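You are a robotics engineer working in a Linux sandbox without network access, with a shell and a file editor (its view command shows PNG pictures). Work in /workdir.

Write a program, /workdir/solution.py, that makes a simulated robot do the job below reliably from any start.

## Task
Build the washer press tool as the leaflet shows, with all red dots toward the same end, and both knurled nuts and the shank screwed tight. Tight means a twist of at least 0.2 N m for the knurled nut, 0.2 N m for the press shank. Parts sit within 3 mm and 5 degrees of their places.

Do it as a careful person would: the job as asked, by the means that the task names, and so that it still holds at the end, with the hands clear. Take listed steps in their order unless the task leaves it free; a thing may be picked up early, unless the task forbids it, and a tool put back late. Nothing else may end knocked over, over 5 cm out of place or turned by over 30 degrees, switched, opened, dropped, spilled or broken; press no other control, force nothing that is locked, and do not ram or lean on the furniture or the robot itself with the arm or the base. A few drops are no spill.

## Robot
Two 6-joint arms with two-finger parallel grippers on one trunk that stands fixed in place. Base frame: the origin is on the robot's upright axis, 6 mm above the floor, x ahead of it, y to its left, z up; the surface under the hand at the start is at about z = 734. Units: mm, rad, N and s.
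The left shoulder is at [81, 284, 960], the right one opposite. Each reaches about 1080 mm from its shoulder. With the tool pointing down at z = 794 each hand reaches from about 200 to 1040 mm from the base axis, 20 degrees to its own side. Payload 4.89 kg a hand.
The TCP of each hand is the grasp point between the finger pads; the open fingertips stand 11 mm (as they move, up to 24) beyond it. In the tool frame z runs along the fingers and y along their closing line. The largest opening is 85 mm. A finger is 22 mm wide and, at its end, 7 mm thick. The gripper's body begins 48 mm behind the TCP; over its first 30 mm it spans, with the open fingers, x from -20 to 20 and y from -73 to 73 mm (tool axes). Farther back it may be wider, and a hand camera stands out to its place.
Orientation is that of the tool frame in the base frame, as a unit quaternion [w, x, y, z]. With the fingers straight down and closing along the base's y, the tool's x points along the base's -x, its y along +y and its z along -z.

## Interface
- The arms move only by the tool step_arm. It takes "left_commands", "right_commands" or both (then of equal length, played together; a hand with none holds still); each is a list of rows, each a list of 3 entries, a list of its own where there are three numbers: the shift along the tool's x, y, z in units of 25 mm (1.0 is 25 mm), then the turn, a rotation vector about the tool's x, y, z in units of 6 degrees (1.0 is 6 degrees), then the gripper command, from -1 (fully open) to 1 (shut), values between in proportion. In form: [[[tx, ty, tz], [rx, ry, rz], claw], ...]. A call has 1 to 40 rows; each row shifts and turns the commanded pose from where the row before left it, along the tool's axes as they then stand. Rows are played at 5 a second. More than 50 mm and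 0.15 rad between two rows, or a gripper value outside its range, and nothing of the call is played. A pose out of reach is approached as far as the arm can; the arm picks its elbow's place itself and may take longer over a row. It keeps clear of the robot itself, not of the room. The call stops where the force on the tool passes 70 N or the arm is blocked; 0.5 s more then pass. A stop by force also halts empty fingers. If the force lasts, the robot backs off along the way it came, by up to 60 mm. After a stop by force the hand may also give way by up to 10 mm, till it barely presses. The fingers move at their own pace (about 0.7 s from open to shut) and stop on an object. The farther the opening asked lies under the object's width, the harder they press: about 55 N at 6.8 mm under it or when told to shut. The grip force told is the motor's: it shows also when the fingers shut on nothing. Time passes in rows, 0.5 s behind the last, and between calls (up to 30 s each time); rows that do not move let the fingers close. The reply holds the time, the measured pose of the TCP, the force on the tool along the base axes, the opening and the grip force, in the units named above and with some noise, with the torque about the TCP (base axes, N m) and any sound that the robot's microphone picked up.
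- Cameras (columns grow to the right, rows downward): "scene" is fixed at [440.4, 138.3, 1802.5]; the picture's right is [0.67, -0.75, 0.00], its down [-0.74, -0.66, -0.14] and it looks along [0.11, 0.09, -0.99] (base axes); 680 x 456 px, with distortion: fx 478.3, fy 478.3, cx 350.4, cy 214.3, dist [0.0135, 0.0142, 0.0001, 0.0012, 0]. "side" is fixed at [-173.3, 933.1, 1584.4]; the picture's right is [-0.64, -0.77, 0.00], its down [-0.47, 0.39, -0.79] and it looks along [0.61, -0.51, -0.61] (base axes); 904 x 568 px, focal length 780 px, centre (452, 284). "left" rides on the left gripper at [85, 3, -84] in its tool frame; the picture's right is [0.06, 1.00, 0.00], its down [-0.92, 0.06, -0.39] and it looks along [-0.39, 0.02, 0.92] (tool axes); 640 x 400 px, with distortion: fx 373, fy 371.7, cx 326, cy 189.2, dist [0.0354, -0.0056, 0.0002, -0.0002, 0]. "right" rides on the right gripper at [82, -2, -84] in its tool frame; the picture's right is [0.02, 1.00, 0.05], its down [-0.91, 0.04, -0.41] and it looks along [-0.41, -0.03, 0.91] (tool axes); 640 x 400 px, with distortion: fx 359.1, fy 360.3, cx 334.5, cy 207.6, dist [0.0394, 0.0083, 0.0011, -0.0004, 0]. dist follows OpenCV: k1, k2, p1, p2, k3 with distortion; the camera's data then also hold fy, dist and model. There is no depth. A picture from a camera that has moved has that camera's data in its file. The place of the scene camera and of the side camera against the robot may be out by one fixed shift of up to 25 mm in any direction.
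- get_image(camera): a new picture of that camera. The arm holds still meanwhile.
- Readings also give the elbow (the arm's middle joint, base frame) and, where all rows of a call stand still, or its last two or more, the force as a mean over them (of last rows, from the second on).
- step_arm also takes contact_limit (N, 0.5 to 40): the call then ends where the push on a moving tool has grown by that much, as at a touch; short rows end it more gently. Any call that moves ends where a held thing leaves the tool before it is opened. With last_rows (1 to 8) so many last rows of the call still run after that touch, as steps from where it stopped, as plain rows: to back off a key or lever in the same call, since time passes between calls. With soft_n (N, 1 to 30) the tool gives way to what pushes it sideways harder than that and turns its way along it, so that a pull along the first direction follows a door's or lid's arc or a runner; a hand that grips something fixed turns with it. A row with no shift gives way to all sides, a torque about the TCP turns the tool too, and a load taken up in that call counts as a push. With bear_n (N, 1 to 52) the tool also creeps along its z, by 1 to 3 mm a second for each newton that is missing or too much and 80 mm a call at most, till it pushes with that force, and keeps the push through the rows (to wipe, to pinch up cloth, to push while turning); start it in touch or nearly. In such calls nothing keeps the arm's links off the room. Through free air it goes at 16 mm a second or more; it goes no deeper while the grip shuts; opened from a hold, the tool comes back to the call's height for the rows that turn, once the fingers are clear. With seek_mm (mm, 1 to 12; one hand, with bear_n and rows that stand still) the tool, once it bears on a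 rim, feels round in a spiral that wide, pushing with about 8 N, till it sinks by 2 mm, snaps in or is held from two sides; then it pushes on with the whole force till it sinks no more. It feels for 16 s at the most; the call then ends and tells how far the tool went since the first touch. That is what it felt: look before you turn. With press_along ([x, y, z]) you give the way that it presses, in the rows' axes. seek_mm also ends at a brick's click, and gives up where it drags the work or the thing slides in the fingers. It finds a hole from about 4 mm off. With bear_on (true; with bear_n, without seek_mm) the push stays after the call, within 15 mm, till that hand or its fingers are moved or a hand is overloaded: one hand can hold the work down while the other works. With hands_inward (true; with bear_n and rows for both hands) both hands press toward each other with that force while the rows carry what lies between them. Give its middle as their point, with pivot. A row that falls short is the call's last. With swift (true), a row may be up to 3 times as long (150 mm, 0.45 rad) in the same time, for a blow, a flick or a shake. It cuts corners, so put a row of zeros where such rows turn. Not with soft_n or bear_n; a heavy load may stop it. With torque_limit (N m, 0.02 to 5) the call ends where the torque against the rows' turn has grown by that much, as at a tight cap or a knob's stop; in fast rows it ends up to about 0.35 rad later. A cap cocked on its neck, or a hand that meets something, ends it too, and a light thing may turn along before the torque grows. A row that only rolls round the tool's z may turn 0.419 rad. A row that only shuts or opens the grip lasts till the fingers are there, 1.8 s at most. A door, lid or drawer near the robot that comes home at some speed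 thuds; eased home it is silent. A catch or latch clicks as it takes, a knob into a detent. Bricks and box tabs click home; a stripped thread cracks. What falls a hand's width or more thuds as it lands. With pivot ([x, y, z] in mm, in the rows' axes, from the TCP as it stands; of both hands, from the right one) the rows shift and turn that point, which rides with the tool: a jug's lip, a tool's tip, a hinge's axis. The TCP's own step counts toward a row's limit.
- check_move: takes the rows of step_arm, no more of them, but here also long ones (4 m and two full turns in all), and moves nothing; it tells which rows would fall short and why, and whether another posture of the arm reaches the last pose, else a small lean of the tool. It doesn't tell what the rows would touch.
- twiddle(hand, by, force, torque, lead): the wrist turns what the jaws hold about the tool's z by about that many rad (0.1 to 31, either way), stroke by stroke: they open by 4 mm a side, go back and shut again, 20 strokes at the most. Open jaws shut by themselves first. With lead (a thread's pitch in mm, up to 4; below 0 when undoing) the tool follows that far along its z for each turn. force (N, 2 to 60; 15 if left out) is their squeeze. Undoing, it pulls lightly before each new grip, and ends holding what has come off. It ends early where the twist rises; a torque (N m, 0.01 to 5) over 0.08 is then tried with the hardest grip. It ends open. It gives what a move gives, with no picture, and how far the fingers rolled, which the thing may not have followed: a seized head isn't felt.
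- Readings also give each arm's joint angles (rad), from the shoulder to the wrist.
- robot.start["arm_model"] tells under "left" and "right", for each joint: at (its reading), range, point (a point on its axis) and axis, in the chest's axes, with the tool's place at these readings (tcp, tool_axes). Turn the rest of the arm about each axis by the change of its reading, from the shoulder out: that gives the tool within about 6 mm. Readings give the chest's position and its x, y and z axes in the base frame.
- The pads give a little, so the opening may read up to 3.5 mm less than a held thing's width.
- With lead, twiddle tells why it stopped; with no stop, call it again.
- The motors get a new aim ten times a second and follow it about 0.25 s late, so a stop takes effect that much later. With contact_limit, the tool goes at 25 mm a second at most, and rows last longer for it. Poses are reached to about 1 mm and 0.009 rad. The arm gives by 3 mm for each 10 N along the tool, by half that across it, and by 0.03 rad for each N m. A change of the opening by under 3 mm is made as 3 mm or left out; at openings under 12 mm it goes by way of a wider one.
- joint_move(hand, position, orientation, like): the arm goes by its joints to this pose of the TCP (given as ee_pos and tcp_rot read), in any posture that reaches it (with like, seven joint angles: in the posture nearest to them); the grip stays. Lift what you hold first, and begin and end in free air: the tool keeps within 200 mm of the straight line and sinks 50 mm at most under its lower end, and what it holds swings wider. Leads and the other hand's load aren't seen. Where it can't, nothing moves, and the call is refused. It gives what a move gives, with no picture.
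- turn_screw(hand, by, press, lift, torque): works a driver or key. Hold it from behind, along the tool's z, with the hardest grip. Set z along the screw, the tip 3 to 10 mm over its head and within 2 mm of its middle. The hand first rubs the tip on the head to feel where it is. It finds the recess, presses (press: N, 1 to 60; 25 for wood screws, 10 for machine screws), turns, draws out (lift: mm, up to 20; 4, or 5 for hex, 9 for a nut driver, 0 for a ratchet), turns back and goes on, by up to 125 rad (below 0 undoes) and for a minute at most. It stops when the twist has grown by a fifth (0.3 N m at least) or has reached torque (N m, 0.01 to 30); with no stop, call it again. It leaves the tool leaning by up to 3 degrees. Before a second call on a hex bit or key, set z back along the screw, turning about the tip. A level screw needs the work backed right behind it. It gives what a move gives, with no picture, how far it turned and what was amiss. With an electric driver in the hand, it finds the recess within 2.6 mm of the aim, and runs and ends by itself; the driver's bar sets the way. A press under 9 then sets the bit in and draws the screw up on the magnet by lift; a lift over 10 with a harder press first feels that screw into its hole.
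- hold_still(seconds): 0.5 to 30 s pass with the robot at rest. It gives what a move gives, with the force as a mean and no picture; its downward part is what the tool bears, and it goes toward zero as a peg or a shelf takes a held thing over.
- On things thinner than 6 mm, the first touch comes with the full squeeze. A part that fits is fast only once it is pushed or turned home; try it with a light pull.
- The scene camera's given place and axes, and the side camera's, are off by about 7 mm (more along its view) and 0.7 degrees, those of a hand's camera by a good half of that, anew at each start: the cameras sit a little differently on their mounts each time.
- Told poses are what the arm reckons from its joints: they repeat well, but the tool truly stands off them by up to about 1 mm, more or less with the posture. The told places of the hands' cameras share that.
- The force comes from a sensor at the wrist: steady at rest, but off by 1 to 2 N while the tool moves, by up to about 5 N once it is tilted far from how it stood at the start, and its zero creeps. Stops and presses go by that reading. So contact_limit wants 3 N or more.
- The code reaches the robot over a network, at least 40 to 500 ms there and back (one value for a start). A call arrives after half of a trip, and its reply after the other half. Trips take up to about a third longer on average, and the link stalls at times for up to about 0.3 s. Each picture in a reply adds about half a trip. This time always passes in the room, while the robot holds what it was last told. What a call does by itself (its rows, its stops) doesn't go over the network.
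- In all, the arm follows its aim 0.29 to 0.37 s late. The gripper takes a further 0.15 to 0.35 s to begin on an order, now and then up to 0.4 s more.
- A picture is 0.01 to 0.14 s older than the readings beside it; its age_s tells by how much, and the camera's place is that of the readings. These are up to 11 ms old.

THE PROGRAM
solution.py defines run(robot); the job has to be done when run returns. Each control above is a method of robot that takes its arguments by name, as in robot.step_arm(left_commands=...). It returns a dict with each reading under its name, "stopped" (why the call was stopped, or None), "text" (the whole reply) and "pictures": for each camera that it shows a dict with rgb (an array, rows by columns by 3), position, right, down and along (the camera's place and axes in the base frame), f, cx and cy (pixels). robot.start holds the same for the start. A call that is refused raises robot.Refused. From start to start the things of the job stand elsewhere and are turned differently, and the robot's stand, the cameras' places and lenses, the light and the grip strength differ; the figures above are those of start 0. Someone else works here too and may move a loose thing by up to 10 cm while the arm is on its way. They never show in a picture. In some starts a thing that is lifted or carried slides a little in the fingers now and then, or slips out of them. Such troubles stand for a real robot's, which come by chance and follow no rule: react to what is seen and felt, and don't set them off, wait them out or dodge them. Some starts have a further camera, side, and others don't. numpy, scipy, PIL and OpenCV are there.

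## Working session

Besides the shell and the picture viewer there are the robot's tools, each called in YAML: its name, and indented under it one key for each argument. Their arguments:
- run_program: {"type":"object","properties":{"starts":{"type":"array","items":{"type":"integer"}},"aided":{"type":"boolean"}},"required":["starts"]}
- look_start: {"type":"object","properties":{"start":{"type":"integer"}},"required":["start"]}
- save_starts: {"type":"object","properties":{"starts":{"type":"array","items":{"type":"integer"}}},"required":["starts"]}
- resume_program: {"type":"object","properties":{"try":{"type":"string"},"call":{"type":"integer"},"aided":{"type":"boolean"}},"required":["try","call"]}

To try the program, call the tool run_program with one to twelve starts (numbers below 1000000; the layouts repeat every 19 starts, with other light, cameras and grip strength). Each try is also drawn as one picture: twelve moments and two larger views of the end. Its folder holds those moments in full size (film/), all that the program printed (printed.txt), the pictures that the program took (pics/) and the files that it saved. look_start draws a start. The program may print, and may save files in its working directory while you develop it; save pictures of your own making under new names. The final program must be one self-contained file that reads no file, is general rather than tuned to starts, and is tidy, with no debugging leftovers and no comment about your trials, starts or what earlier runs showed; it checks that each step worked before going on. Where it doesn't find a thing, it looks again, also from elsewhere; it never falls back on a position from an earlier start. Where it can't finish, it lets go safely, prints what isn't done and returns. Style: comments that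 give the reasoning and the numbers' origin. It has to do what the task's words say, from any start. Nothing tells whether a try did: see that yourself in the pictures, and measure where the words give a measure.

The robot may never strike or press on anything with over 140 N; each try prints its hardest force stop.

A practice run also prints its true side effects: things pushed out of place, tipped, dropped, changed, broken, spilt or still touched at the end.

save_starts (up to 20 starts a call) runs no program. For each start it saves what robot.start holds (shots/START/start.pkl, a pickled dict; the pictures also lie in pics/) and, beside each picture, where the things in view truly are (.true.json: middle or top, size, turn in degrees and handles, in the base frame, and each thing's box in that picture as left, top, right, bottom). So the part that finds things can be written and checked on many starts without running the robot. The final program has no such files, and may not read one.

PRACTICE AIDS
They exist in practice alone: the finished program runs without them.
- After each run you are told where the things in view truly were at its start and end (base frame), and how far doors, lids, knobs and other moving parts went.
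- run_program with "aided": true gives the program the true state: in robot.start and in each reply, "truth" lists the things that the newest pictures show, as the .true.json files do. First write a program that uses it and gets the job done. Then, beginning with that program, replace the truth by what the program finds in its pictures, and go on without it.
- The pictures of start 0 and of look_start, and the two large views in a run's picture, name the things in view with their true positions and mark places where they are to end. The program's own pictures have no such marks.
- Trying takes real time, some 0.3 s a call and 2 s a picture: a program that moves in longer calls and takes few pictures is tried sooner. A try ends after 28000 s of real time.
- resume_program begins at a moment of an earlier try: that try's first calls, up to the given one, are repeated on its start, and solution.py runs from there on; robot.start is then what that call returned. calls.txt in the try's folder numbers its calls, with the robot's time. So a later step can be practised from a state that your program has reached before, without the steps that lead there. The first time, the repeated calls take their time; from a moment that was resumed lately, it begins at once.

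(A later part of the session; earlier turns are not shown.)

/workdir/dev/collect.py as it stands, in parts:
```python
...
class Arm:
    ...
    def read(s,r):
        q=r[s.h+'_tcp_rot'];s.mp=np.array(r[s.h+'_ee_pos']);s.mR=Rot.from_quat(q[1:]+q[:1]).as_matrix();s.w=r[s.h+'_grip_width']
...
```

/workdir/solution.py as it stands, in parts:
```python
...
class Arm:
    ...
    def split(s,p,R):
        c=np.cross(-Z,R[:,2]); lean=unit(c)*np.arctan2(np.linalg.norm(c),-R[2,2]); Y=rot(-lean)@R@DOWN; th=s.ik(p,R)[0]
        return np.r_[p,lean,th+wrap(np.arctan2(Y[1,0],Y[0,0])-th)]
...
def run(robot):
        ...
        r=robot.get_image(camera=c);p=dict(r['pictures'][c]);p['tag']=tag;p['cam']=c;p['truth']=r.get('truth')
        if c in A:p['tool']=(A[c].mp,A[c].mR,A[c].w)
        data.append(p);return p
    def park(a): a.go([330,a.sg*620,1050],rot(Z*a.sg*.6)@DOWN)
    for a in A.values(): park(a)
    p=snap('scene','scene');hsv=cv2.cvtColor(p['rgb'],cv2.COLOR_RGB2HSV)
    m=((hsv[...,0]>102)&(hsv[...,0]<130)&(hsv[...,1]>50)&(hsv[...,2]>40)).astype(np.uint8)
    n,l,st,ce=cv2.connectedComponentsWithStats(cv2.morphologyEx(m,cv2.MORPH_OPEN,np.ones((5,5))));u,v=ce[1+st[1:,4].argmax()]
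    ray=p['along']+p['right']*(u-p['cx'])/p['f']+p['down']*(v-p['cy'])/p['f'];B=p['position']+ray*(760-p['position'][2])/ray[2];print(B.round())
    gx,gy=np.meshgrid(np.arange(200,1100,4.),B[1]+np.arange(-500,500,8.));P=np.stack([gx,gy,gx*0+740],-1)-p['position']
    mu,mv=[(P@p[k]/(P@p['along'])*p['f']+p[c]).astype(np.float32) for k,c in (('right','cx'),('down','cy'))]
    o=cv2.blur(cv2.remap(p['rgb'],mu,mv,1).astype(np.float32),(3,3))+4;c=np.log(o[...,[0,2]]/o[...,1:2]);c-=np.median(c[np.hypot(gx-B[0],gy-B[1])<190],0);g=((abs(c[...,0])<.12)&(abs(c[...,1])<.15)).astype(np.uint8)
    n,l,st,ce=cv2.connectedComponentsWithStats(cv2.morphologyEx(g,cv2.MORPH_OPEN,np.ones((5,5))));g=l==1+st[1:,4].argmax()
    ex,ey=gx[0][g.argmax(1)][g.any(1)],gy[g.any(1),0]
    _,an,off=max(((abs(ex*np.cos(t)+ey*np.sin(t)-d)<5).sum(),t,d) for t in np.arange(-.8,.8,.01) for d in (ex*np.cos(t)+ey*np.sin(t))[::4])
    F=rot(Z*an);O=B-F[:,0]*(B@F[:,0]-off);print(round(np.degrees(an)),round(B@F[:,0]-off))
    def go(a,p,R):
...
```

run_program:
  starts: [1,2,15]
  aided: true

```text
start 1: the program ran to its end; ended at 122 s after 85 calls; force stops 0; side effects: none; picture: runs/008_start1/film.png
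truly, at the start (base frame, mm): press tool bolster middle [802.0, 0.0, 776.0], turned -72.0 degrees; die plate middle [798.0, 336.0, 771.0], turned -54.0 degrees; stripper plate middle [749.0, 234.0, 769.0], turned -120.0 degrees; punch plate middle [878.0, 259.0, 778.0], turned -105.0 degrees; backing plate middle [728.0, 419.0, 765.0], turned 105.0 degrees; locating dowel middle [682.0, -235.0, 781.0], turned -103.0 degrees; small die ring middle [630.0, -64.0, 752.0], turned -152.0 degrees; strip guide middle [689.0, 274.0, 768.0], turned -120.0 degrees; guide pillar middle [906.0, -247.0, 814.0], turned 33.0 degrees; urethane spring middle [783.0, -217.0, 788.0], turned 148.0 degrees; small punch middle [839.0, -413.0, 789.0], turned 93.0 degrees; locating dowel middle [684.0, -288.0, 781.0], turned -178.0 degrees; large die ring middle [941.0, -235.0, 764.0], turned 173.0 degrees; strip guide middle [645.0, 300.0, 768.0], turned -120.0 degrees; guide pillar middle [891.0, -296.0, 814.0], turned -37.0 degrees; urethane spring middle [819.0, -319.0, 788.0], turned 8.0 degrees
truly, at the end (base frame, mm): press tool bolster middle [802.0, 0.0, 776.0], turned -72.0 degrees; die plate middle [798.0, 336.0, 771.0], turned -54.0 degrees; stripper plate middle [749.0, 234.0, 769.0], turned -120.0 degrees; punch plate middle [878.0, 259.0, 778.0], turned -105.0 degrees; backing plate middle [728.0, 419.0, 765.0], turned 105.0 degrees; locating dowel middle [682.0, -235.0, 781.0], turned -103.0 degrees; small die ring middle [630.0, -64.0, 752.0], turned -152.0 degrees; strip guide middle [689.0, 274.0, 768.0], turned -120.0 degrees; guide pillar middle [906.0, -247.0, 814.0], turned 33.0 degrees; urethane spring middle [783.0, -217.0, 788.0], turned 148.0 degrees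; small punch middle [839.0, -413.0, 789.0], turned 93.0 degrees; locating dowel middle [684.0, -288.0, 781.0], turned -178.0 degrees; large die ring middle [941.0, -235.0, 764.0], turned 173.0 degrees; strip guide middle [645.0, 300.0, 768.0], turned -120.0 degrees; guide pillar middle [891.0, -296.0, 814.0], turned -37.0 degrees; urethane spring middle [819.0, -319.0, 788.0], turned 8.0 degrees
[847.  -7. 760.]
5 206

start 2: the program ran to its end; ended at 113 s after 85 calls; force stops 0; side effects: none; picture: runs/008_start2/film.png
truly, at the start (base frame, mm): press tool bolster middle [737.0, -49.0, 773.0], turned -77.0 degrees; die plate middle [699.0, 278.0, 768.0], turned -94.0 degrees; stripper plate middle [692.0, 168.0, 766.0], turned -94.0 degrees; punch plate middle [867.0, 244.0, 770.0], turned 118.0 degrees; backing plate middle [562.0, 13.0, 749.0], turned -21.0 degrees; locating dowel middle [585.0, -246.0, 777.0], turned -110.0 degrees; small die ring middle [539.0, -378.0, 748.0], turned -177.0 degrees; strip guide middle [620.0, 177.0, 765.0], turned -94.0 degrees; guide pillar middle [819.0, -285.0, 810.0], turned -46.0 degrees; urethane spring middle [619.0, -432.0, 784.0], turned -166.0 degrees; small punch middle [729.0, -446.0, 785.0], turned 20.0 degrees; locating dowel middle [592.0, -285.0, 777.0], turned -80.0 degrees; large die ring middle [781.0, -439.0, 761.0], turned -40.0 degrees; strip guide middle [569.0, 180.0, 765.0], turned -94.0 degrees; guide pillar middle [794.0, -363.0, 810.0], turned 83.0 degrees; urethane spring middle [722.0, -335.0, 784.0], turned -30.0 degrees
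truly, at the end (base frame, mm): press tool bolster middle [737.0, -49.0, 773.0], turned -77.0 degrees; die plate middle [699.0, 278.0, 768.0], turned -94.0 degrees; stripper plate middle [692.0, 168.0, 766.0], turned -94.0 degrees; punch plate middle [867.0, 244.0, 770.0], turned 118.0 degrees; backing plate middle [562.0, 13.0, 749.0], turned -21.0 degrees; locating dowel middle [585.0, -246.0, 777.0], turned -110.0 degrees; small die ring middle [539.0, -378.0, 748.0], turned -177.0 degrees; strip guide middle [620.0, 177.0, 765.0], turned -94.0 degrees; guide pillar middle [819.0, -285.0, 810.0], turned -46.0 degrees; urethane spring middle [619.0, -432.0, 784.0], turned -166.0 degrees; small punch middle [729.0, -446.0, 785.0], turned 20.0 degrees; locating dowel middle [592.0, -285.0, 777.0], turned -80.0 degrees; large die ring middle [781.0, -439.0, 761.0], turned -40.0 degrees; strip guide middle [569.0, 180.0, 765.0], turned -94.0 degrees; guide pillar middle [794.0, -363.0, 810.0], turned 83.0 degrees; urethane spring middle [722.0, -335.0, 784.0], turned -30.0 degrees
[748. -23. 760.]
-3 252

start 15: the program ran to its end; ended at 137 s after 85 calls; force stops 0; side effects: none; picture: runs/008_start15/film.png
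truly, at the start (base frame, mm): press tool bolster middle [716.0, -28.0, 765.0], turned -89.0 degrees; die plate middle [772.0, 203.0, 763.0], turned 32.0 degrees; stripper plate middle [724.0, 322.0, 761.0], turned 46.0 degrees; punch plate middle [911.0, 241.0, 756.0], turned 100.0 degrees; backing plate middle [612.0, 343.0, 755.0], turned 109.0 degrees; locating dowel middle [547.0, -240.0, 769.0], turned -117.0 degrees; small die ring middle [462.0, -305.0, 742.0], turned 15.0 degrees; strip guide middle [694.0, 201.0, 760.0], turned -82.0 degrees; guide pillar middle [748.0, -279.0, 800.0], turned 41.0 degrees; urethane spring middle [750.0, -220.0, 764.0], turned 128.0 degrees; small punch middle [632.0, -415.0, 776.0], turned -110.0 degrees; locating dowel middle [532.0, -294.0, 769.0], turned -10.0 degrees; large die ring middle [499.0, -128.0, 742.0], turned -78.0 degrees; strip guide middle [646.0, 195.0, 760.0], turned -82.0 degrees; guide pillar middle [725.0, -353.0, 800.0], turned 112.0 degrees; urethane spring middle [675.0, -343.0, 775.0], turned 179.0 degrees
truly, at the end (base frame, mm): press tool bolster middle [716.0, -28.0, 765.0], turned -89.0 degrees; die plate middle [772.0, 203.0, 763.0], turned 32.0 degrees; stripper plate middle [724.0, 322.0, 761.0], turned 46.0 degrees; punch plate middle [911.0, 241.0, 756.0], turned 100.0 degrees; backing plate middle [612.0, 343.0, 755.0], turned 109.0 degrees; locating dowel middle [547.0, -240.0, 769.0], turned -117.0 degrees; small die ring middle [462.0, -305.0, 742.0], turned 15.0 degrees; strip guide middle [694.0, 201.0, 760.0], turned -82.0 degrees; guide pillar middle [748.0, -279.0, 800.0], turned 41.0 degrees; urethane spring middle [750.0, -220.0, 764.0], turned 128.0 degrees; small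 punch middle [632.0, -415.0, 776.0], turned -110.0 degrees; locating dowel middle [532.0, -294.0, 769.0], turned -10.0 degrees; large die ring middle [499.0, -128.0, 742.0], turned -78.0 degrees; strip guide middle [646.0, 195.0, 760.0], turned -82.0 degrees; guide pillar middle [725.0, -353.0, 800.0], turned 112.0 degrees; urethane spring middle [675.0, -343.0, 775.0], turned 179.0 degrees
[762. -70. 760.]
-8 269
```

```bash
cd /workdir; mkdir -p data; for r in 005 006 007 008; do for d in runs/${r}_start*; do n=${d##*start}; [ -f $d/views.pkl ] && cp $d/views.pkl data/$n.pkl; done; done; ls data | tr '\n' ' '
python3 - <<'EOF'
import pickle,cv2,numpy as np
ims=[]
for s in range(19):
    d=pickle.load(open(f'/workdir/data/{s}.pkl','rb'))
    im=cv2.resize(cv2.imdecode(d[0]['rgb'],1)[...,::-1],(340,228),interpolation=cv2.INTER_AREA);cv2.putText(im,str(s),(5,15),0,.5,(0,0,255));ims.append(im)
ims.append(im*0)
cv2.imwrite('/workdir/dev/a.jpg',np.vstack([np.hstack(ims[i:i+5]) for i in range(0,20,5)]))
EOF
```

```text
0.pkl 1.pkl 10.pkl 11.pkl 12.pkl 13.pkl 14.pkl 15.pkl 16.pkl 17.pkl 18.pkl 2.pkl 3.pkl 4.pkl 5.pkl 6.pkl 7.pkl 8.pkl 9.pkl 
```

View /workdir/dev/a.jpg

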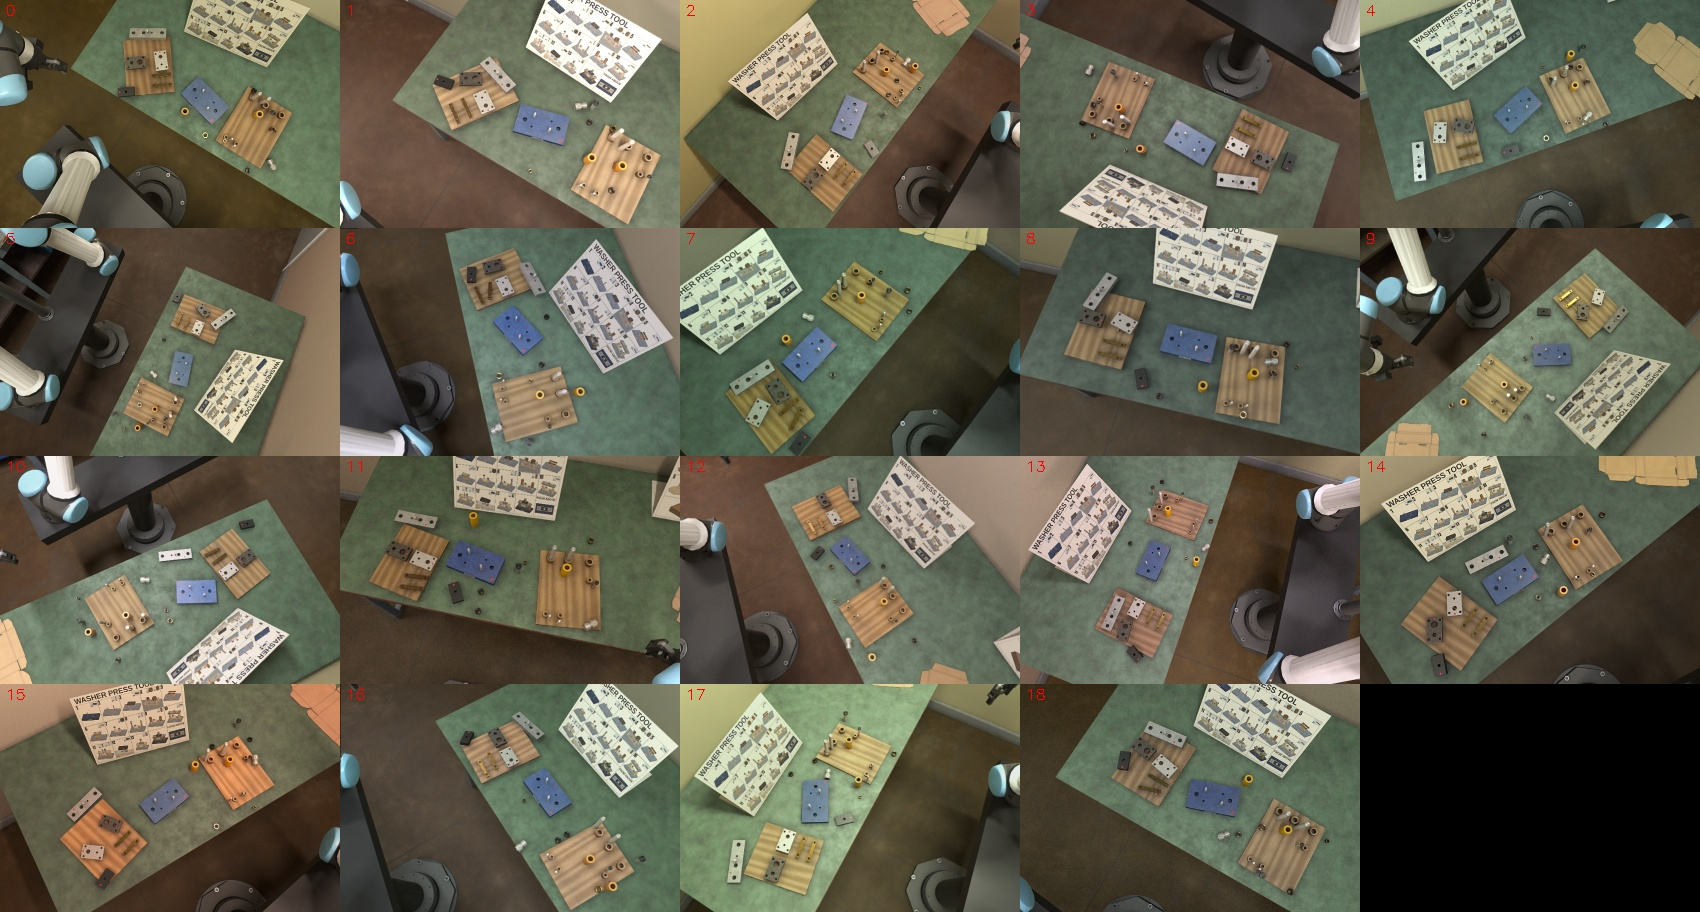

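```bash
cd /workdir; mkdir -p src; cat > src/10_math.py <<'EOF'
from functools import cached_property, lru_cache
from itertools import product

import cv2
import numpy as np
from numpy.linalg import inv, norm
from scipy.spatial.transform import Rotation

# ---------------------------------------------------------------------------
# Geometry. Poses are 4 x 4 matrices in the base frame; units are mm, rad and N.
# ---------------------------------------------------------------------------

X, Y, Z = np.eye(3)
DOWN = np.diag([-1.0, 1.0, -1.0])  # the tool's axes with the fingers straight down


def rot(vector):
    return cv2.Rodrigues(np.array(vector, float))[0]


def rotvec(matrix):
    return Rotation.from_matrix(matrix[:3, :3]).as_rotvec()


def unit(v):
    return v / np.maximum(norm(v, axis=-1, keepdims=True), 1e-9)


def wrap(angle):
    return (angle + np.pi) % (2 * np.pi) - np.pi


def pose(place=(0, 0, 0), axes=np.eye(3)):
    T = np.eye(4)
    T[:3, :3], T[:3, 3] = axes, place
    return T


def apply(T, points):
    return np.asarray(points) @ T[:3, :3].T + T[:3, 3]


def local(T, points):
    return (points - T[:3, 3]) @ T[:3, :3]


def shifted(T, by):
    return pose(T[:3, 3] + by, T[:3, :3])


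def turned(T, vector, about):
    R = rot(vector)
    return pose(about - R @ about, R) @ T


def swing(a, b):
    """The shortest turn that takes direction a to direction b, as a rotation vector."""
    axis = np.cross(a, b)
    return unit(axis) * np.arctan2(norm(axis), a @ b)


def heading(v):
    return np.arctan2(v[1], v[0])


class Shape:
    """A rigid body made of boxes and of rods along its z, with circles drawn on its faces.

    boxes: (x, y, bottom, top, length, width); rods: (x, y, bottom, top, diameter);
    circles (rims of holes): (x, y, z, diameter); dot: the red dot, given as a circle.
    """

    def __init__(self, boxes=(), rods=(), circles=(), dot=None):
        self.boxes = np.array(boxes, float).reshape(-1, 6)
        self.rods = np.array(rods, float).reshape(-1, 5)
        self.circles = np.array(circles, float).reshape(-1, 4)
        self.dot = None if dot is None else np.array(dot, float)
        b = np.vstack([self.boxes, self.rods[:, [0, 1, 2, 3, 4, 4]]])
        self.mids = np.c_[b[:, :2], (b[:, 2] + b[:, 3]) / 2]
        self.halves = np.c_[b[:, 4:], b[:, 3] - b[:, 2]] / 2
        low, high = (self.mids - self.halves).min(0), (self.mids + self.halves).max(0)
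        self.middle, self.size = (low + high) / 2, high - low
        self.radius = norm(self.size) / 2
        self.round = len(self.boxes) == 0

    def scaled(self, k):
        return Shape(self.boxes * k, self.rods * k, self.circles * k,
                     None if self.dot is None else self.dot * k)

    @cached_property
    def edges(self):
        """Points on all edges and their directions, at a spacing that suits the body's size."""
        step = np.clip(self.radius / 14, 1.5, 6)
        points, ways = [], []
        for mid, half in zip(self.mids, self.halves[:len(self.boxes)]):
            for k, a, b in product(range(3), (-1, 1), (-1, 1)):
                n = max(1, int(2 * half[k] / step))
                line = np.c_[(np.arange(n) + 0.5) * 2 / n - 1, np.full(n, a), np.full(n, b)]
                points.append(mid + np.roll(line, k, axis=1) * half)
                ways.append(np.tile(np.eye(3)[k], (n, 1)))
        circles = [*self.circles, *self.rods[:, [0, 1, 2, 4]], *self.rods[:, [0, 1, 3, 4]]]
        for x, y, z, d in circles + ([] if self.dot is None else [self.dot]):
            a = np.linspace(0, 2 * np.pi, 4 * int(np.clip(d / 2.5, 4, 8)), endpoint=False)
            points.append([x, y, z] + d / 2 * np.c_[np.cos(a), np.sin(a), 0 * a])
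            ways.append(np.c_[-np.sin(a), np.cos(a), 0 * a])
        return np.vstack(points), np.vstack(ways)

    def contour(self, eye):
        """The edges together with the rods' flanks as they are seen from the eye."""
        points, ways = map(lambda a: [a], self.edges)
        for x, y, bottom, top, d in self.rods:
            to_eye = eye[:2] - (x, y)
            spread = np.arccos(min(1, d / 2 / max(norm(to_eye), 1e-6)))
            n = int(np.clip((top - bottom) / 2.5, 2, 20))
            z = bottom + (np.arange(n) + 0.5) * (top - bottom) / n
            for a in heading(to_eye) + np.array([-spread, spread]):
                points.append([x + d / 2 * np.cos(a), y + d / 2 * np.sin(a), 0] + np.outer(z, Z))
                ways.append(np.tile(Z, (n, 1)))
        return np.vstack(points), np.vstack(ways)

    def hides(self, eye, points, grow):
        """Which points the body, grown by some mm, hides from the eye."""
        way = points - eye + 1e-9
        start = (eye - self.mids)[:, None]
        half = np.maximum(self.halves + grow, 0.01)[:, None]
        a, b = (-half - start) / way, (half - start) / way
        enter, leave = np.minimum(a, b).max(2), np.maximum(a, b).min(2)
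        n = len(self.boxes)
        if len(self.rods):
            square = (way[:, :2] ** 2).sum(1)
            nearest = -(start[n:, :, :2] * way[:, :2]).sum(2) / square
            chord = nearest ** 2 - ((start[n:, :, :2] ** 2).sum(2) - half[n:, :, 0] ** 2) / square
            chord = np.sqrt(np.maximum(chord, 0))
            enter[n:], leave[n:] = np.maximum(enter[n:], nearest - chord), np.minimum(leave[n:], nearest + chord)
        return ((enter < leave) & (enter < 1) & (enter > 0)).any(0)

    def distance(self, points):
        """Signed distance of points from the body; holes count as filled."""
        best = np.full(points.shape[:-1], np.inf)
        for k, (mid, half) in enumerate(zip(self.mids, self.halves)):
            x, y, z = (np.abs(points[..., i] - mid[i]) for i in range(3))
            if k < len(self.boxes):
                out = (x - half[0], y - half[1], z - half[2])
            else:
                out = (np.sqrt(x * x + y * y) - half[0], z - half[2])
            outside = np.sqrt(sum(np.maximum(o, 0) ** 2 for o in out))
            best = np.minimum(best, outside + np.minimum(np.maximum.reduce(out), 0))
        return best


class Thing:
    """A shape at a pose."""

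    def __init__(self, kind, shape, T):
        self.kind, self.shape, self.T = kind, shape, T

    @property
    def centre(self):
        return apply(self.T, self.shape.middle)

    @property
    def axis(self):
        return self.T[:3, 2]

    def at(self, T):
        return Thing(self.kind, self.shape, T)

    def distance(self, points):
        return self.shape.distance(local(self.T, points))

EOF
cat > src/20_parts.py <<'EOF'

BOLSTER = Shape(boxes=[(0, 0, 0, 20, 190, 110)], rods=[(35, -19, 20, 61, 8), (-35, 19, 20, 61, 8)],
                circles=[(35, 19, 20, 8.5), (-35, -19, 20, 8.5), (65, 0, 20, 16.5), (-65, 0, 20, 16.5)], dot=(83, -43, 20, 10))


def tip_reach(width):
    """How far the fingertips stand beyond the TCP: they swing on a 57.5 mm link, 11 mm open to 24 shut."""
    return np.sqrt(57.5 ** 2 - (width / 2 - 5.5) ** 2) - 33


@lru_cache(None)
def hand_shape(width):
    """Pads, their carriers, the links and the palm at this opening, in the tool frame."""
    tip, y = tip_reach(width), width / 2
    boxes = [(0, 0, -145, -64, 75, 84)]
    for s in (-1, 1):
        boxes += [(0, s * (y + 3.8), tip - 38, tip, 22, 7.6),
                  (0, s * (y + 11), tip - 38, tip - 17, 16, 8),
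                  (0, s * (y + 17), tip - 58, tip - 36, 28, 29),
                  (0, s * (y + 8), -80, tip - 39, 39, 14)]
    return Shape(boxes)

EOF
cat > src/30_view.py <<'EOF'

# ---------------------------------------------------------------------------
# Pictures, and fitting shapes to their edges
# ---------------------------------------------------------------------------

def sample(image, uv):
    """Bilinear values of an image at an array of (column, row) places; zero outside."""
    grid = uv.reshape(-1, uv.shape[-2], 2).astype(np.float32)
    return cv2.remap(image, grid, None, cv2.INTER_LINEAR).reshape(uv.shape[:-1] + image.shape[2:])


def log_colour(rgb):
    """Brightness, red over green and blue over green as logarithms.

    Exposure and colour cast then only add constants, which drop out of every difference.
    The offset keeps the grain of dark places small.
    """
    r, g, b = cv2.split(np.log(rgb + np.float32(16)))
    return cv2.merge([(r + g + b) / 3, r - g, b - g])


class View:
    """One picture. mount is the correction of the camera's told pose, shared by its pictures."""

    def __init__(self, picture, mount=np.eye(4), hands=()):
        self.rgb = np.asarray(picture["rgb"], np.uint8)
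        axes = np.array([picture[k] for k in ("right", "down", "along")]).T
        self.told = pose(picture["position"], rot(rotvec(axes)))
        self.mount, self.hands = mount, list(hands)
        self.focal = np.array([picture["f"], picture.get("fy", picture["f"])])
        self.principal = np.array([picture["cx"], picture["cy"]]) - 0.5
        self.dist = np.array(picture.get("dist", np.zeros(5)), float)
        self.size = np.array(self.rgb.shape[1::-1])

    @property
    def T(self):
        return self.told @ self.mount

    @property
    def eye(self):
        return self.T[:3, 3]

    def project(self, points):
        p = local(self.T, points)
        depth = np.maximum(p[..., 2], 1e-3)
        # Clipping keeps the lens polynomial from folding far points back into the picture.
        x, y = np.clip(p[..., 0] / depth, -1.5, 1.5), np.clip(p[..., 1] / depth, -1.1, 1.1)
        k1, k2, p1, p2, k3 = self.dist
        r2 = x * x + y * y
        gain = 1 + r2 * (k1 + r2 * (k2 + r2 * k3)) + 2 * (p1 * y + p2 * x)
        return np.stack([x * gain + p2 * r2, y * gain + p1 * r2], -1) * self.focal + self.principal

    def rays(self, uv):
        flat = ((np.asarray(uv, float) - self.principal) / self.focal).reshape(-1, 1, 2)
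        flat = cv2.undistortPoints(flat, np.eye(3), self.dist)[:, 0]
        return unit(np.c_[flat, np.ones(len(flat))]) @ self.T[:3, :3].T

    def inside(self, uv, border=3):
        return ((uv > border) & (uv < self.size - 1 - border)).all(-1)

    @cached_property
    def colour(self):
        return log_colour(cv2.GaussianBlur(self.rgb.astype(np.float32), (0, 0), 0.7))

    def hidden(self, points, things, grow=1.0):
        """Which points lie behind any of these things."""
        eye, middle = self.eye, points.mean(0)
        spread, way = norm(points - middle, axis=1).max(), middle - eye
        out = np.zeros(len(points), bool)
        for other in things:
            offset = other.centre - eye
            miss = norm(offset - way * np.clip(offset @ way / (way @ way), 0, 1))
            if miss < spread + other.shape.radius + grow:
                out |= other.shape.hides(local(other.T, eye), local(other.T, points), grow)
        return out

    def outline(self, thing, others=()):
        """The visible contour: its points, their pixels, the normals there and their weights."""
        eye = local(thing.T, self.eye)
        points, ways = thing.shape.contour(eye)
        seen = ~thing.shape.hides(eye, points, -0.15)
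        points, ways = apply(thing.T, points[seen]), ways[seen] @ thing.T[:3, :3].T
        uv = self.project(points)
        seen = self.inside(uv)
        if seen.any():
            seen &= ~self.hidden(points, [t for t in others if t is not thing], 0.0)
            seen &= ~self.hidden(points, self.hands, 1.0)
        points, ways, uv = points[seen], ways[seen], uv[seen]
        along = unit(self.project(points + 0.1 * ways) - uv)
        # An edge that runs along the line of sight covers few pixels and counts for little.
        weight = norm(np.cross(ways, unit(points - self.eye)), axis=1)
        return points, uv, along[:, ::-1] * (1, -1), weight

    def nearest_edges(self, uv, normals, reach):
        """For each place, how far along its normal the likeliest edge lies, and how clear it is (0..1)."""
        step = max(0.5, reach / 16)
        offsets = np.arange(-reach - 3 * step, reach + 3.5 * step, step)
        line = uv[:, None] + offsets[:, None] * normals[:, None]
        along = (normals[:, ::-1] * (1, -1))[:, None]
        profile = sum(sample(self.colour, line + k * along) for k in (-1, 0, 1)) / 3
        strength = norm((profile[:, 2:] - profile[:, :-2]) * COLOUR_WEIGHTS, axis=2) / (2 * step)
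        a, b, c = strength[:, :-2], strength[:, 1:-1], strength[:, 2:]
        offsets = offsets[2:-2]
        peaks = (b >= a) & (b > c) & self.inside(line[:, 2:-2], 2 + 2 * step)
        best = (peaks * b ** 0.7 * np.exp(-(offsets / reach) ** 2)).argmax(1)
        a, b, c, found = (v[np.arange(len(uv)), best] for v in (a, b, c, peaks))
        fine = np.clip(0.5 * (c - a) / np.maximum(2 * b - a - c, 1e-6), -1, 1)
        return offsets[best] + step * fine, found * b ** 2 / (b ** 2 + FAINT_EDGE ** 2)


COLOUR_WEIGHTS = np.float32([1, 1.5, 1.2])  # shadows change brightness alone, so hue counts for more
FAINT_EDGE = 0.05  # log contrast per pixel that is about twice the grain of the pictures


def edge_equations(view, thing, others, reach):
    """Contour points, the pixels that each moves per mm of shift, the pixels it is off, and weights."""
    points, uv, normals, weight = view.outline(thing, others)
    if not len(points):
        return points, points, np.zeros(0), np.zeros(0)
    off, clear = view.nearest_edges(uv, normals, reach)
    moved = view.project(points + 0.1 * np.eye(3)[:, None])
    return points, ((moved - uv) * normals).sum(2).T / 0.1, off, weight * clear


def robust_step(rows, off, weight, reach, sigma, drift):
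    """Least squares that discounts stray edges; sigma holds the summed steps (drift) near zero."""
    step = np.zeros(rows.shape[1])
    for width in (reach, reach / 2, reach / 3, reach / 4):
        w = weight / (1 + ((off - rows @ step) / max(width, 0.6)) ** 2) ** 2
        step = np.linalg.solve((rows.T * w) @ rows + np.diag(sigma ** -2.0),
                               (rows.T * w) @ off - drift * sigma ** -2.0)
    return step


def calibrate(bolster, views, reaches):
    """Fit the bolster's place and size together with the mount of the camera that took the views.

    The hand rolls and leans between the views, so an error of the mount moves the bolster's
    image differently in each and can be told from the bolster's place.
    """
    mount = views[0].mount
    # Bolster: shift, turn (it lies level), size. Mount: the stated 4 mm and 0.4 degrees.
    sigma = np.r_[50, 50, 50, 3e-4, 3e-4, 1, 0.1, 3, 3, 4, 0.005, 0.005, 0.005]
    drift = np.zeros(13)
    for reach in reaches:
        rows, offs, weights = [], [], []
        for view in views:
            points, slope, off, weight = edge_equations(view, bolster, (), reach)
            arm, own = points - bolster.T[:3, 3], slope @ view.T[:3, :3]
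            rows.append(np.c_[slope, np.cross(arm, slope), (arm * slope).sum(1),
                              -own, -np.cross(local(view.T, points), own)])
            offs.append(off)
            weights.append(weight)
        off, weight = np.concatenate(offs), np.concatenate(weights)
        step = robust_step(np.vstack(rows), off, weight / max(1, reach / 2) ** 2, reach, sigma, drift)
        drift += step
        bolster.T = shifted(turned(bolster.T, step[3:6], bolster.T[:3, 3]), step[:3])
        bolster.shape = bolster.shape.scaled(1 + step[6])
        mount[:] = mount @ pose(step[7:10], rot(step[10:]))
    return (weight * (np.abs(off) < 1)).sum() / max(weight.sum(), 1)

EOF
cat > dev/build.sh <<'EOF'
#!/bin/bash
# concatenates src/ into dev/lib.py (and solution.py with "sol"; extra files are appended)
cd /workdir; cat src/*.py > dev/lib.py
if [ "$1" = sol ]; then shift; cat dev/lib.py "$@" > solution.py; fi
EOF
chmod +x dev/build.sh; dev/build.sh
cat > dev/util.py <<'EOF'
import sys,pickle,time; sys.path.insert(0,'/workdir/dev')
from lib import *
import lib
np.set_printoptions(precision=2,suppress=True,linewidth=200)
def load(s):
    d=pickle.load(open(f'/workdir/data/{s}.pkl','rb')); M={k:np.eye(4) for k in ('left','right','scene')}; V=[]
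    for p in d:
        p['rgb']=cv2.imdecode(p['rgb'],1)
        hands=[Thing('hand',hand_shape(round(p['tool'][2])),pose(*p['tool'][:2]))] if 'tool' in p else []
        v=View(p,M[p['cam']],hands); v.tag=p['tag']; v.cam=p['cam']; V.append(v)
    return V,M,d[0]['truth']
def overlay(v,things,sc=2,others=None,crop=None,pad=12,dots=True):
    im=v.rgb[...,::-1]; o=np.zeros(2)
    if crop is not None:
        uv=v.project(apply(things[0].T,things[0].shape.edges[0])); c=(uv.min(0)+uv.max(0))/2; h=(uv.max(0)-uv.min(0)).max()/2+pad
        o=c-h; sc=crop/(2*h); size=(crop,crop)
    else: size=(int(im.shape[1]*sc),int(im.shape[0]*sc))
    im=cv2.warpAffine(np.ascontiguousarray(im),np.array([[sc,0,-o[0]*sc],[0,sc,-o[1]*sc]]),size,flags=cv2.INTER_CUBIC)
    for k,t in enumerate(things if dots else []):
        for u in (v.outline(t,things if others is None else others)[1]-o)*sc: cv2.circle(im,tuple((u*16).astype(int)),14,[(255,0,255),(255,255,0),(0,255,0),(0,255,255),(0,0,255)][k%5],-1,cv2.LINE_AA,4)
    return im
def sheet(ims,cols,out='/workdir/dev/a.jpg'):
    ims=list(ims)
    while len(ims)%cols: ims.append(ims[0]*0)
    cv2.imwrite(out,np.vstack([np.hstack(ims[i:i+cols]) for i in range(0,len(ims),cols)]),[1,92])
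EOF
cat > dev/t1.py <<'EOF'
from util import *
for s in (0,1,5,9):
    V,M,tr=load(s); t=tr[0]
    for h in ('left','right'):
        b=Thing('b',BOLSTER,pose([t['centre'][0]+3,t['centre'][1]-3,740],rot(Z*np.radians(t['yaw']+2))))
        vs=[v for v in V if v.cam==h and v.tag=='calib']; t0=time.time()
        q=calibrate(b,vs,(20,16,12,8,6,4,3,3,2,2))
        print(s,h,round(q,2),b.T[:3,3],t['centre'],t['foot_top_z'],b.shape.size,t['size'],M[h][:3,3],rotvec(M[h])*1000,round(time.time()-t0,2))
    if s==1:
        v=vs[0];hd=v.hands;v.hands=[]
        sheet([overlay(v,[b]+hd,1.4),overlay(vs[4],[b],1.4)],2)
EOF
python3 dev/t1.py
```

```text
0 left 0.67 [647.32 177.19 734.92] [648.0, 178.0, 765.0] [734.0, 797.0] [194.6  112.66  62.48] [196.0, 114.0, 63.0] [-1.89  0.85  2.65] [ 1.58 -3.12 -0.6 ] 0.24
0 right 0.68 [647.27 178.21 734.94] [648.0, 178.0, 765.0] [734.0, 797.0] [196.08 113.52  62.95] [196.0, 114.0, 63.0] [-3.34  0.78 -2.27] [-0.59 -3.56 -2.64] 0.24
1 left 0.66 [802.8    0.2  746.89] [802.0, 0.0, 776.0] [744.0, 808.0] [196.05 113.5   62.94] [196.0, 114.0, 63.0] [0.61 3.16 0.57] [ 2.65 -4.41 -1.33] 0.19
1 right 0.68 [802.55  -0.22 745.74] [802.0, 0.0, 776.0] [744.0, 808.0] [194.89 112.83  62.57] [196.0, 114.0, 63.0] [ 1.73 -2.15 -3.46] [ 2.92 -0.91 -2.6 ] 0.19
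5 left 0.65 [754.26 -32.08 743.77] [755.0, -32.0, 773.0] [743.0, 802.0] [184.48 106.81  59.23] [184.0, 106.0, 59.0] [ 0.86  0.34 -2.11] [ 1.09 -0.62  0.22] 0.18
5 right 0.65 [754.59 -31.36 743.81] [755.0, -32.0, 773.0] [743.0, 802.0] [185.02 107.12  59.4 ] [184.0, 106.0, 59.0] [-2.08 -0.07  0.03] [5.42 0.7  4.02] 0.18
9 left 0.67 [ 733.12 -194.68  748.6 ] [733.0, -195.0, 776.0] [748.0, 805.0] [177.83 102.95  57.09] [178.0, 103.0, 58.0] [-0.67  1.9  -6.63] [ 1.61 -1.96 -3.31] 0.19
9 right 0.69 [ 732.66 -194.43  749.  ] [733.0, -195.0, 776.0] [748.0, 805.0] [179.42 103.88  57.6 ] [178.0, 103.0, 58.0] [ 2.4  -0.07  3.66] [-2.3   2.15 -0.46] 0.19
```

View /workdir/dev/a.jpg

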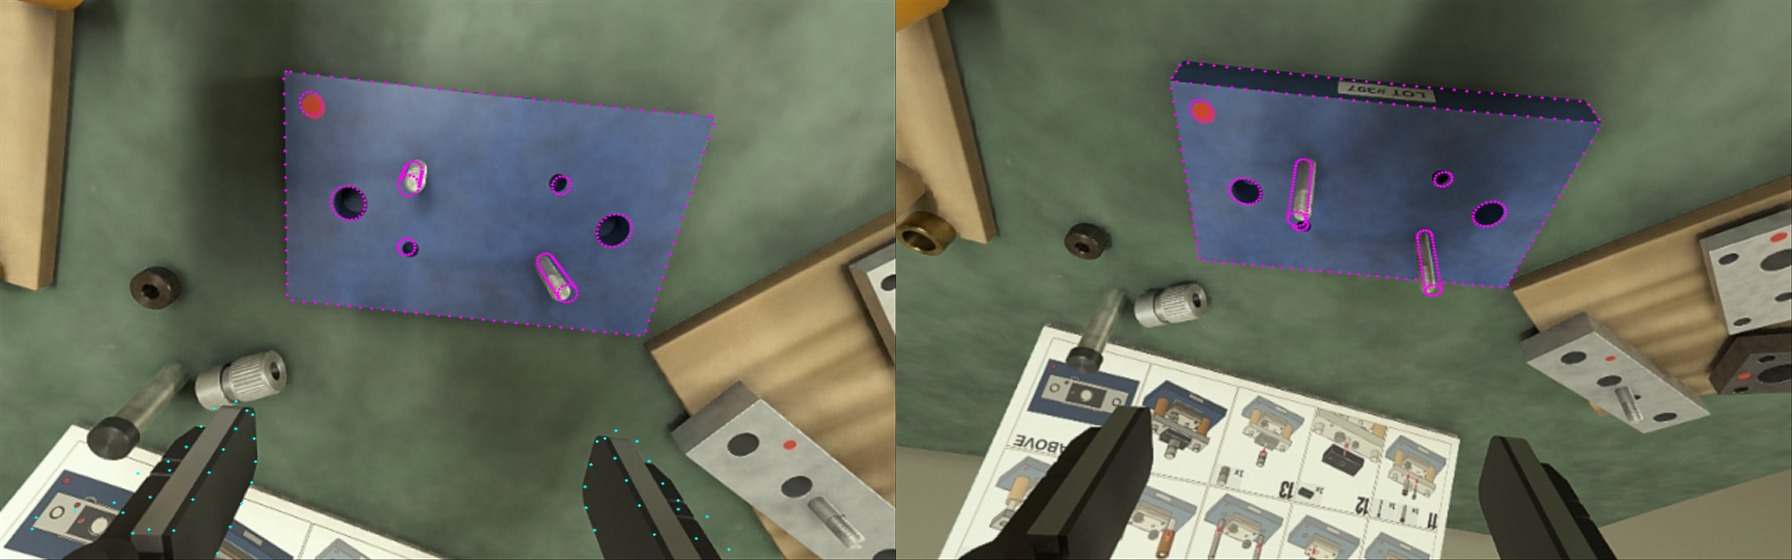

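```bash
cd /workdir; cat >> dev/util.py <<'EOF'
def fitdims(make,p,cases,reaches=(5,4,3,2,2,1.5,1.5),sig=3.,psig=(5,5,5,1e-3,1e-3,.1),fixed=()):
    """cases: list of [thing, scale, views, others]"""
    names=[n for n in p if n not in fixed]; p={k:v+1.3e-3 for k,v in p.items()}; n=len(names)
    for reach in reaches:
        R=[];O=[];W=[]
        for ci,(t,k,views,others) in enumerate(cases):
            t.shape=make(**p).scaled(k); alt=[make(**{**p,m:p[m]+1e-4}).scaled(k) for m in names]
            for v in views:
                pts,sl,off,w=edge_equations(v,t,others,reach)
                if len(pts)<10: continue
                e=local(t.T,v.eye); c0=t.shape.contour(e)[0]; idx=norm(local(t.T,pts)[:,None]-c0,axis=2).argmin(1)
                r=np.zeros((len(pts),n+6*len(cases)))
                for j,a in enumerate(alt):
                    c=a.contour(e)[0]
                    if len(c)==len(c0): r[:,j]=(((c-c0)[idx]/1e-4)@t.T[:3,:3].T*sl).sum(1)
                r[:,n+6*ci:n+6*ci+6]=np.c_[sl,np.cross(pts-t.T[:3,3],sl)];R.append(r);O.append(off);W.append(w)
        sg=np.r_[np.full(n,sig),np.tile(psig,len(cases))]
        st=robust_step(np.vstack(R),np.concatenate(O),np.concatenate(W),reach,sg,0*sg)
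        for j,m in enumerate(names): p[m]+=st[j]
        for ci,(t,*_) in enumerate(cases):
            s=st[n+6*ci:n+6*ci+6]; t.T=shifted(turned(t.T,s[3:],t.T[:3,3]),s[:3])
    O=np.concatenate(O);W=np.concatenate(W)
    print({k:round(float(v),2) for k,v in p.items()},'medabs %.2f'%np.median(abs(O[W>.5])))
    return p
EOF
cat > dev/t1.py <<'EOF'
from util import *
def make(L,W,H,sx,sy,sh,sd,hx,hy,hd,px,pd,dx,dy,dd): return Shape([(0,0,0,H,L,W)],[(sx,-sy,H,sh,sd),(-sx,sy,H,sh,sd)],[(hx,hy,H,hd),(-hx,-hy,H,hd),(px,0,H,pd),(-px,0,H,pd)],(dx,dy,H,dd))
p=dict(L=190,W=110,H=20,sx=34,sy=19,sh=61,sd=8,hx=34,hy=19,hd=8.5,px=64,pd=16.5,dx=82,dy=-42,dd=10)
D=[]
for s in (0,1,2,4,7,8):
    V,M,tr=load(s); t=tr[0]
    for h in ('left','right'):
        b=Thing('b',make(**p),pose([t['centre'][0],t['centre'][1],740],rot(Z*np.radians(t['yaw']))))
        vs=[v for v in V if v.cam==h]
        calibrate(b,vs[:8],(16,12,8,6,4,3,3,2,2));D.append((b,vs,t,s,h))
for it in range(2):
    C=[]
    for b,vs,t,s,h in D:
        q=calibrate(b,vs,(4,3,2,2,1.5)); C.append([b,b.shape.size[0]/190,vs[:8],()])
        if it: print(s,h,round(q,2),b.T[:3,3]-[*t['centre'][:2],t['foot_top_z'][0]],b.shape.size,t['size'],vs[0].mount[:3,3])
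    p=fitdims(make,p,C,fixed=('L',))
# per-view residual shift
for b,vs,t,s,h in D[:3]:
    out=[]
    for v in vs:
        pts,sl,off,w=edge_equations(v,b,(),3)
        if len(pts)>150: out.append(robust_step(sl,off,w,3,np.full(3,5.),np.zeros(3)))
    print(np.array(out).T)
EOF
python3 dev/t1.py
```

```text
{'L': 190.0, 'W': 110.01, 'H': 20.97, 'sx': 32.97, 'sy': 19.95, 'sh': 58.89, 'sd': 8.05, 'hx': 32.94, 'hy': 19.94, 'hd': 7.14, 'px': 63.86, 'pd': 15.36, 'dx': 81.96, 'dy': -41.9, 'dd': 10.18} medabs 0.24
0 left 0.95 [-0.91 -1.05 -0.15] [196.34 113.68  60.85] [196.0, 114.0, 63.0] [-1.76  0.18  0.47]
0 right 0.97 [-0.87  0.26  0.1 ] [196.51 113.78  60.91] [196.0, 114.0, 63.0] [-3.05  0.54 -2.86]
1 left 0.97 [0.73 0.08 1.92] [196.42 113.73  60.88] [196.0, 114.0, 63.0] [0.03 3.46 0.3 ]
1 right 0.98 [ 0.3  -0.2   0.81] [196.11 113.55  60.78] [196.0, 114.0, 63.0] [ 1.19 -2.02 -4.98]
2 left 0.95 [0.54 0.41 1.36] [196.95 114.03  61.04] [196.0, 114.0, 63.0] [2.76 0.53 4.05]
2 right 0.95 [ 0.04 -0.26  0.39] [196.51 113.78  60.91] [196.0, 114.0, 63.0] [8.58 1.75 4.14]
4 left 0.96 [ 0.07 -1.01  2.07] [196.66 113.86  60.95] [196.0, 114.0, 63.0] [-0.03  3.78 -2.89]
4 right 0.97 [-0.22 -0.4   1.29] [196.54 113.8   60.92] [196.0, 114.0, 63.0] [ 0.18 -3.68  9.26]
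7 left 0.92 [0.12 0.78 0.47] [196.65 113.86  60.95] [196.0, 114.0, 63.0] [ 3.22  2.72 -5.53]
7 right 0.91 [ 0.2  -0.33  1.78] [196.99 114.05  61.05] [196.0, 114.0, 63.0] [1.27 1.07 2.  ]
8 left 0.96 [ 0.53 -0.31  1.59] [196.55 113.8   60.92] [196.0, 114.0, 63.0] [-3.69  3.19 -1.2 ]
8 right 0.9 [-0.44  0.22  1.3 ] [197.1  114.12  61.09] [196.0, 114.0, 63.0] [1.77 0.78 1.46]
{'L': 190.0, 'W': 110.03, 'H': 21.08, 'sx': 32.97, 'sy': 19.96, 'sh': 59.03, 'sd': 8.06, 'hx': 32.95, 'hy': 19.95, 'hd': 7.14, 'px': 63.87, 'pd': 15.37, 'dx': 81.97, 'dy': -41.9, 'dd': 10.18} medabs 0.23
[[-0.04  0.03  0.02  0.    0.14  0.35  0.13 -0.01 -0.15  0.1   0.06 -0.6 ]
 [-0.13  0.13  0.2   0.24 -0.21  0.02  0.02 -0.    0.03  0.12  0.03  0.29]
 [-0.1   0.09  0.02 -0.3  -0.39  0.47  0.19 -0.14 -0.23  0.03  0.46  0.42]]
[[-0.05  0.08  0.06  0.21 -0.04  0.07  0.01  0.2  -0.01  0.17  0.07 -0.04 -0.14]
 [-0.   -0.19  0.03 -0.04  0.08 -0.18 -0.02 -0.08 -0.02  0.13  0.26  0.07  0.1 ]
 [-0.31  0.14  0.21  0.42 -0.02 -0.32  0.1  -0.11 -0.14 -0.2  -0.35  0.05  0.01]]
[[-0.14  0.01 -0.09  0.04  0.06 -0.18  0.05  0.17  0.12 -0.04  0.03 -0.01  0.26 -0.39]
 [ 0.07 -0.03  0.16  0.1  -0.24  0.01 -0.1  -0.04 -0.25  0.14  0.07 -0.03  0.27  0.34]
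 [ 0.11  0.18 -0.11 -0.11  0.16 -0.17 -0.13 -0.18  0.05 -0.16  0.16  0.11  0.09  0.2 ]]
```

```bash
cd /workdir; python3 - <<'EOF'
s=open('src/30_view.py').read()
s=s.replace('''    @cached_property
    def colour(self):
        return log_colour(cv2.GaussianBlur(self.rgb.astype(np.float32), (0, 0), 0.7))
''','''    @cached_property
    def smooth(self):
        return cv2.GaussianBlur(self.rgb.astype(np.float32), (0, 0), 0.6)
''')
s=s.replace('''        profile = sum(sample(self.colour, line + k * along) for k in (-1, 0, 1)) / 3
        strength = norm((profile[:, 2:] - profile[:, :-2]) * COLOUR_WEIGHTS, axis=2) / (2 * step)
''','''        profile = sum(sample(self.smooth, line + k * along) for k in (-1, 0, 1)) / 3 + 16
        # One divisor for a whole profile: a logarithm would pull each edge toward its dark side.
        profile = (profile / profile.mean(1, keepdims=True)) @ CONTRASTS
        strength = norm(profile[:, 2:] - profile[:, :-2], axis=2) / (2 * step)
''')
s=s.replace('''COLOUR_WEIGHTS = np.float32([1, 1.5, 1.2])  # shadows change brightness alone, so hue counts for more''','''# Brightness and two hue differences. Shadows change brightness alone, so hue counts for more.
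CONTRASTS = np.float32([[1 / 3, 1 / 3, 1 / 3], [1.5, -1.5, 0], [0, -1.2, 1.2]]).T''')
open('src/30_view.py','w').write(s)
EOF
dev/build.sh; python3 dev/t1.py | head -14 | tail -13
```

```text
0 left 0.97 [-0.92 -1.05 -0.71] [195.92 113.34  61.24] [196.0, 114.0, 63.0] [-1.82  0.12  0.44]
0 right 0.98 [-0.86  0.26 -0.51] [196.16 113.48  61.32] [196.0, 114.0, 63.0] [-3.04  0.58 -2.84]
1 left 0.98 [0.72 0.08 1.21] [196.04 113.41  61.28] [196.0, 114.0, 63.0] [0.07 3.37 0.36]
1 right 0.98 [ 0.28 -0.22  0.27] [195.69 113.21  61.17] [196.0, 114.0, 63.0] [ 1.18 -1.97 -5.04]
2 left 0.97 [0.51 0.43 0.74] [196.28 113.55  61.35] [196.0, 114.0, 63.0] [2.77 0.25 4.2 ]
2 right 0.97 [ 0.02 -0.3  -0.26] [196.05 113.42  61.28] [196.0, 114.0, 63.0] [8.66 1.77 4.16]
4 left 0.96 [ 0.07 -1.03  1.29] [196.18 113.49  61.32] [196.0, 114.0, 63.0] [-0.01  3.66 -2.75]
4 right 0.98 [-0.22 -0.42  0.66] [196.19 113.49  61.32] [196.0, 114.0, 63.0] [ 0.17 -3.62  9.32]
7 left 0.96 [ 0.09  0.77 -0.23] [196.03 113.41  61.28] [196.0, 114.0, 63.0] [ 3.2   2.19 -5.52]
7 right 0.95 [ 0.16 -0.37  0.96] [196.3  113.56  61.36] [196.0, 114.0, 63.0] [1.2  0.81 2.19]
8 left 0.96 [ 0.51 -0.32  0.82] [196.12 113.46  61.3 ] [196.0, 114.0, 63.0] [-3.72  3.12 -1.15]
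8 right 0.95 [-0.49  0.2   0.68] [196.41 113.62  61.39] [196.0, 114.0, 63.0] [1.79 0.62 1.59]
{'L': 190.0, 'W': 109.92, 'H': 21.7, 'sx': 33.04, 'sy': 20.0, 'sh': 59.48, 'sd': 7.97, 'hx': 33.0, 'hy': 20.0, 'hd': 7.84, 'px': 64.01, 'pd': 15.97, 'dx': 82.11, 'dy': -41.99, 'dd': 9.81} medabs 0.18
```

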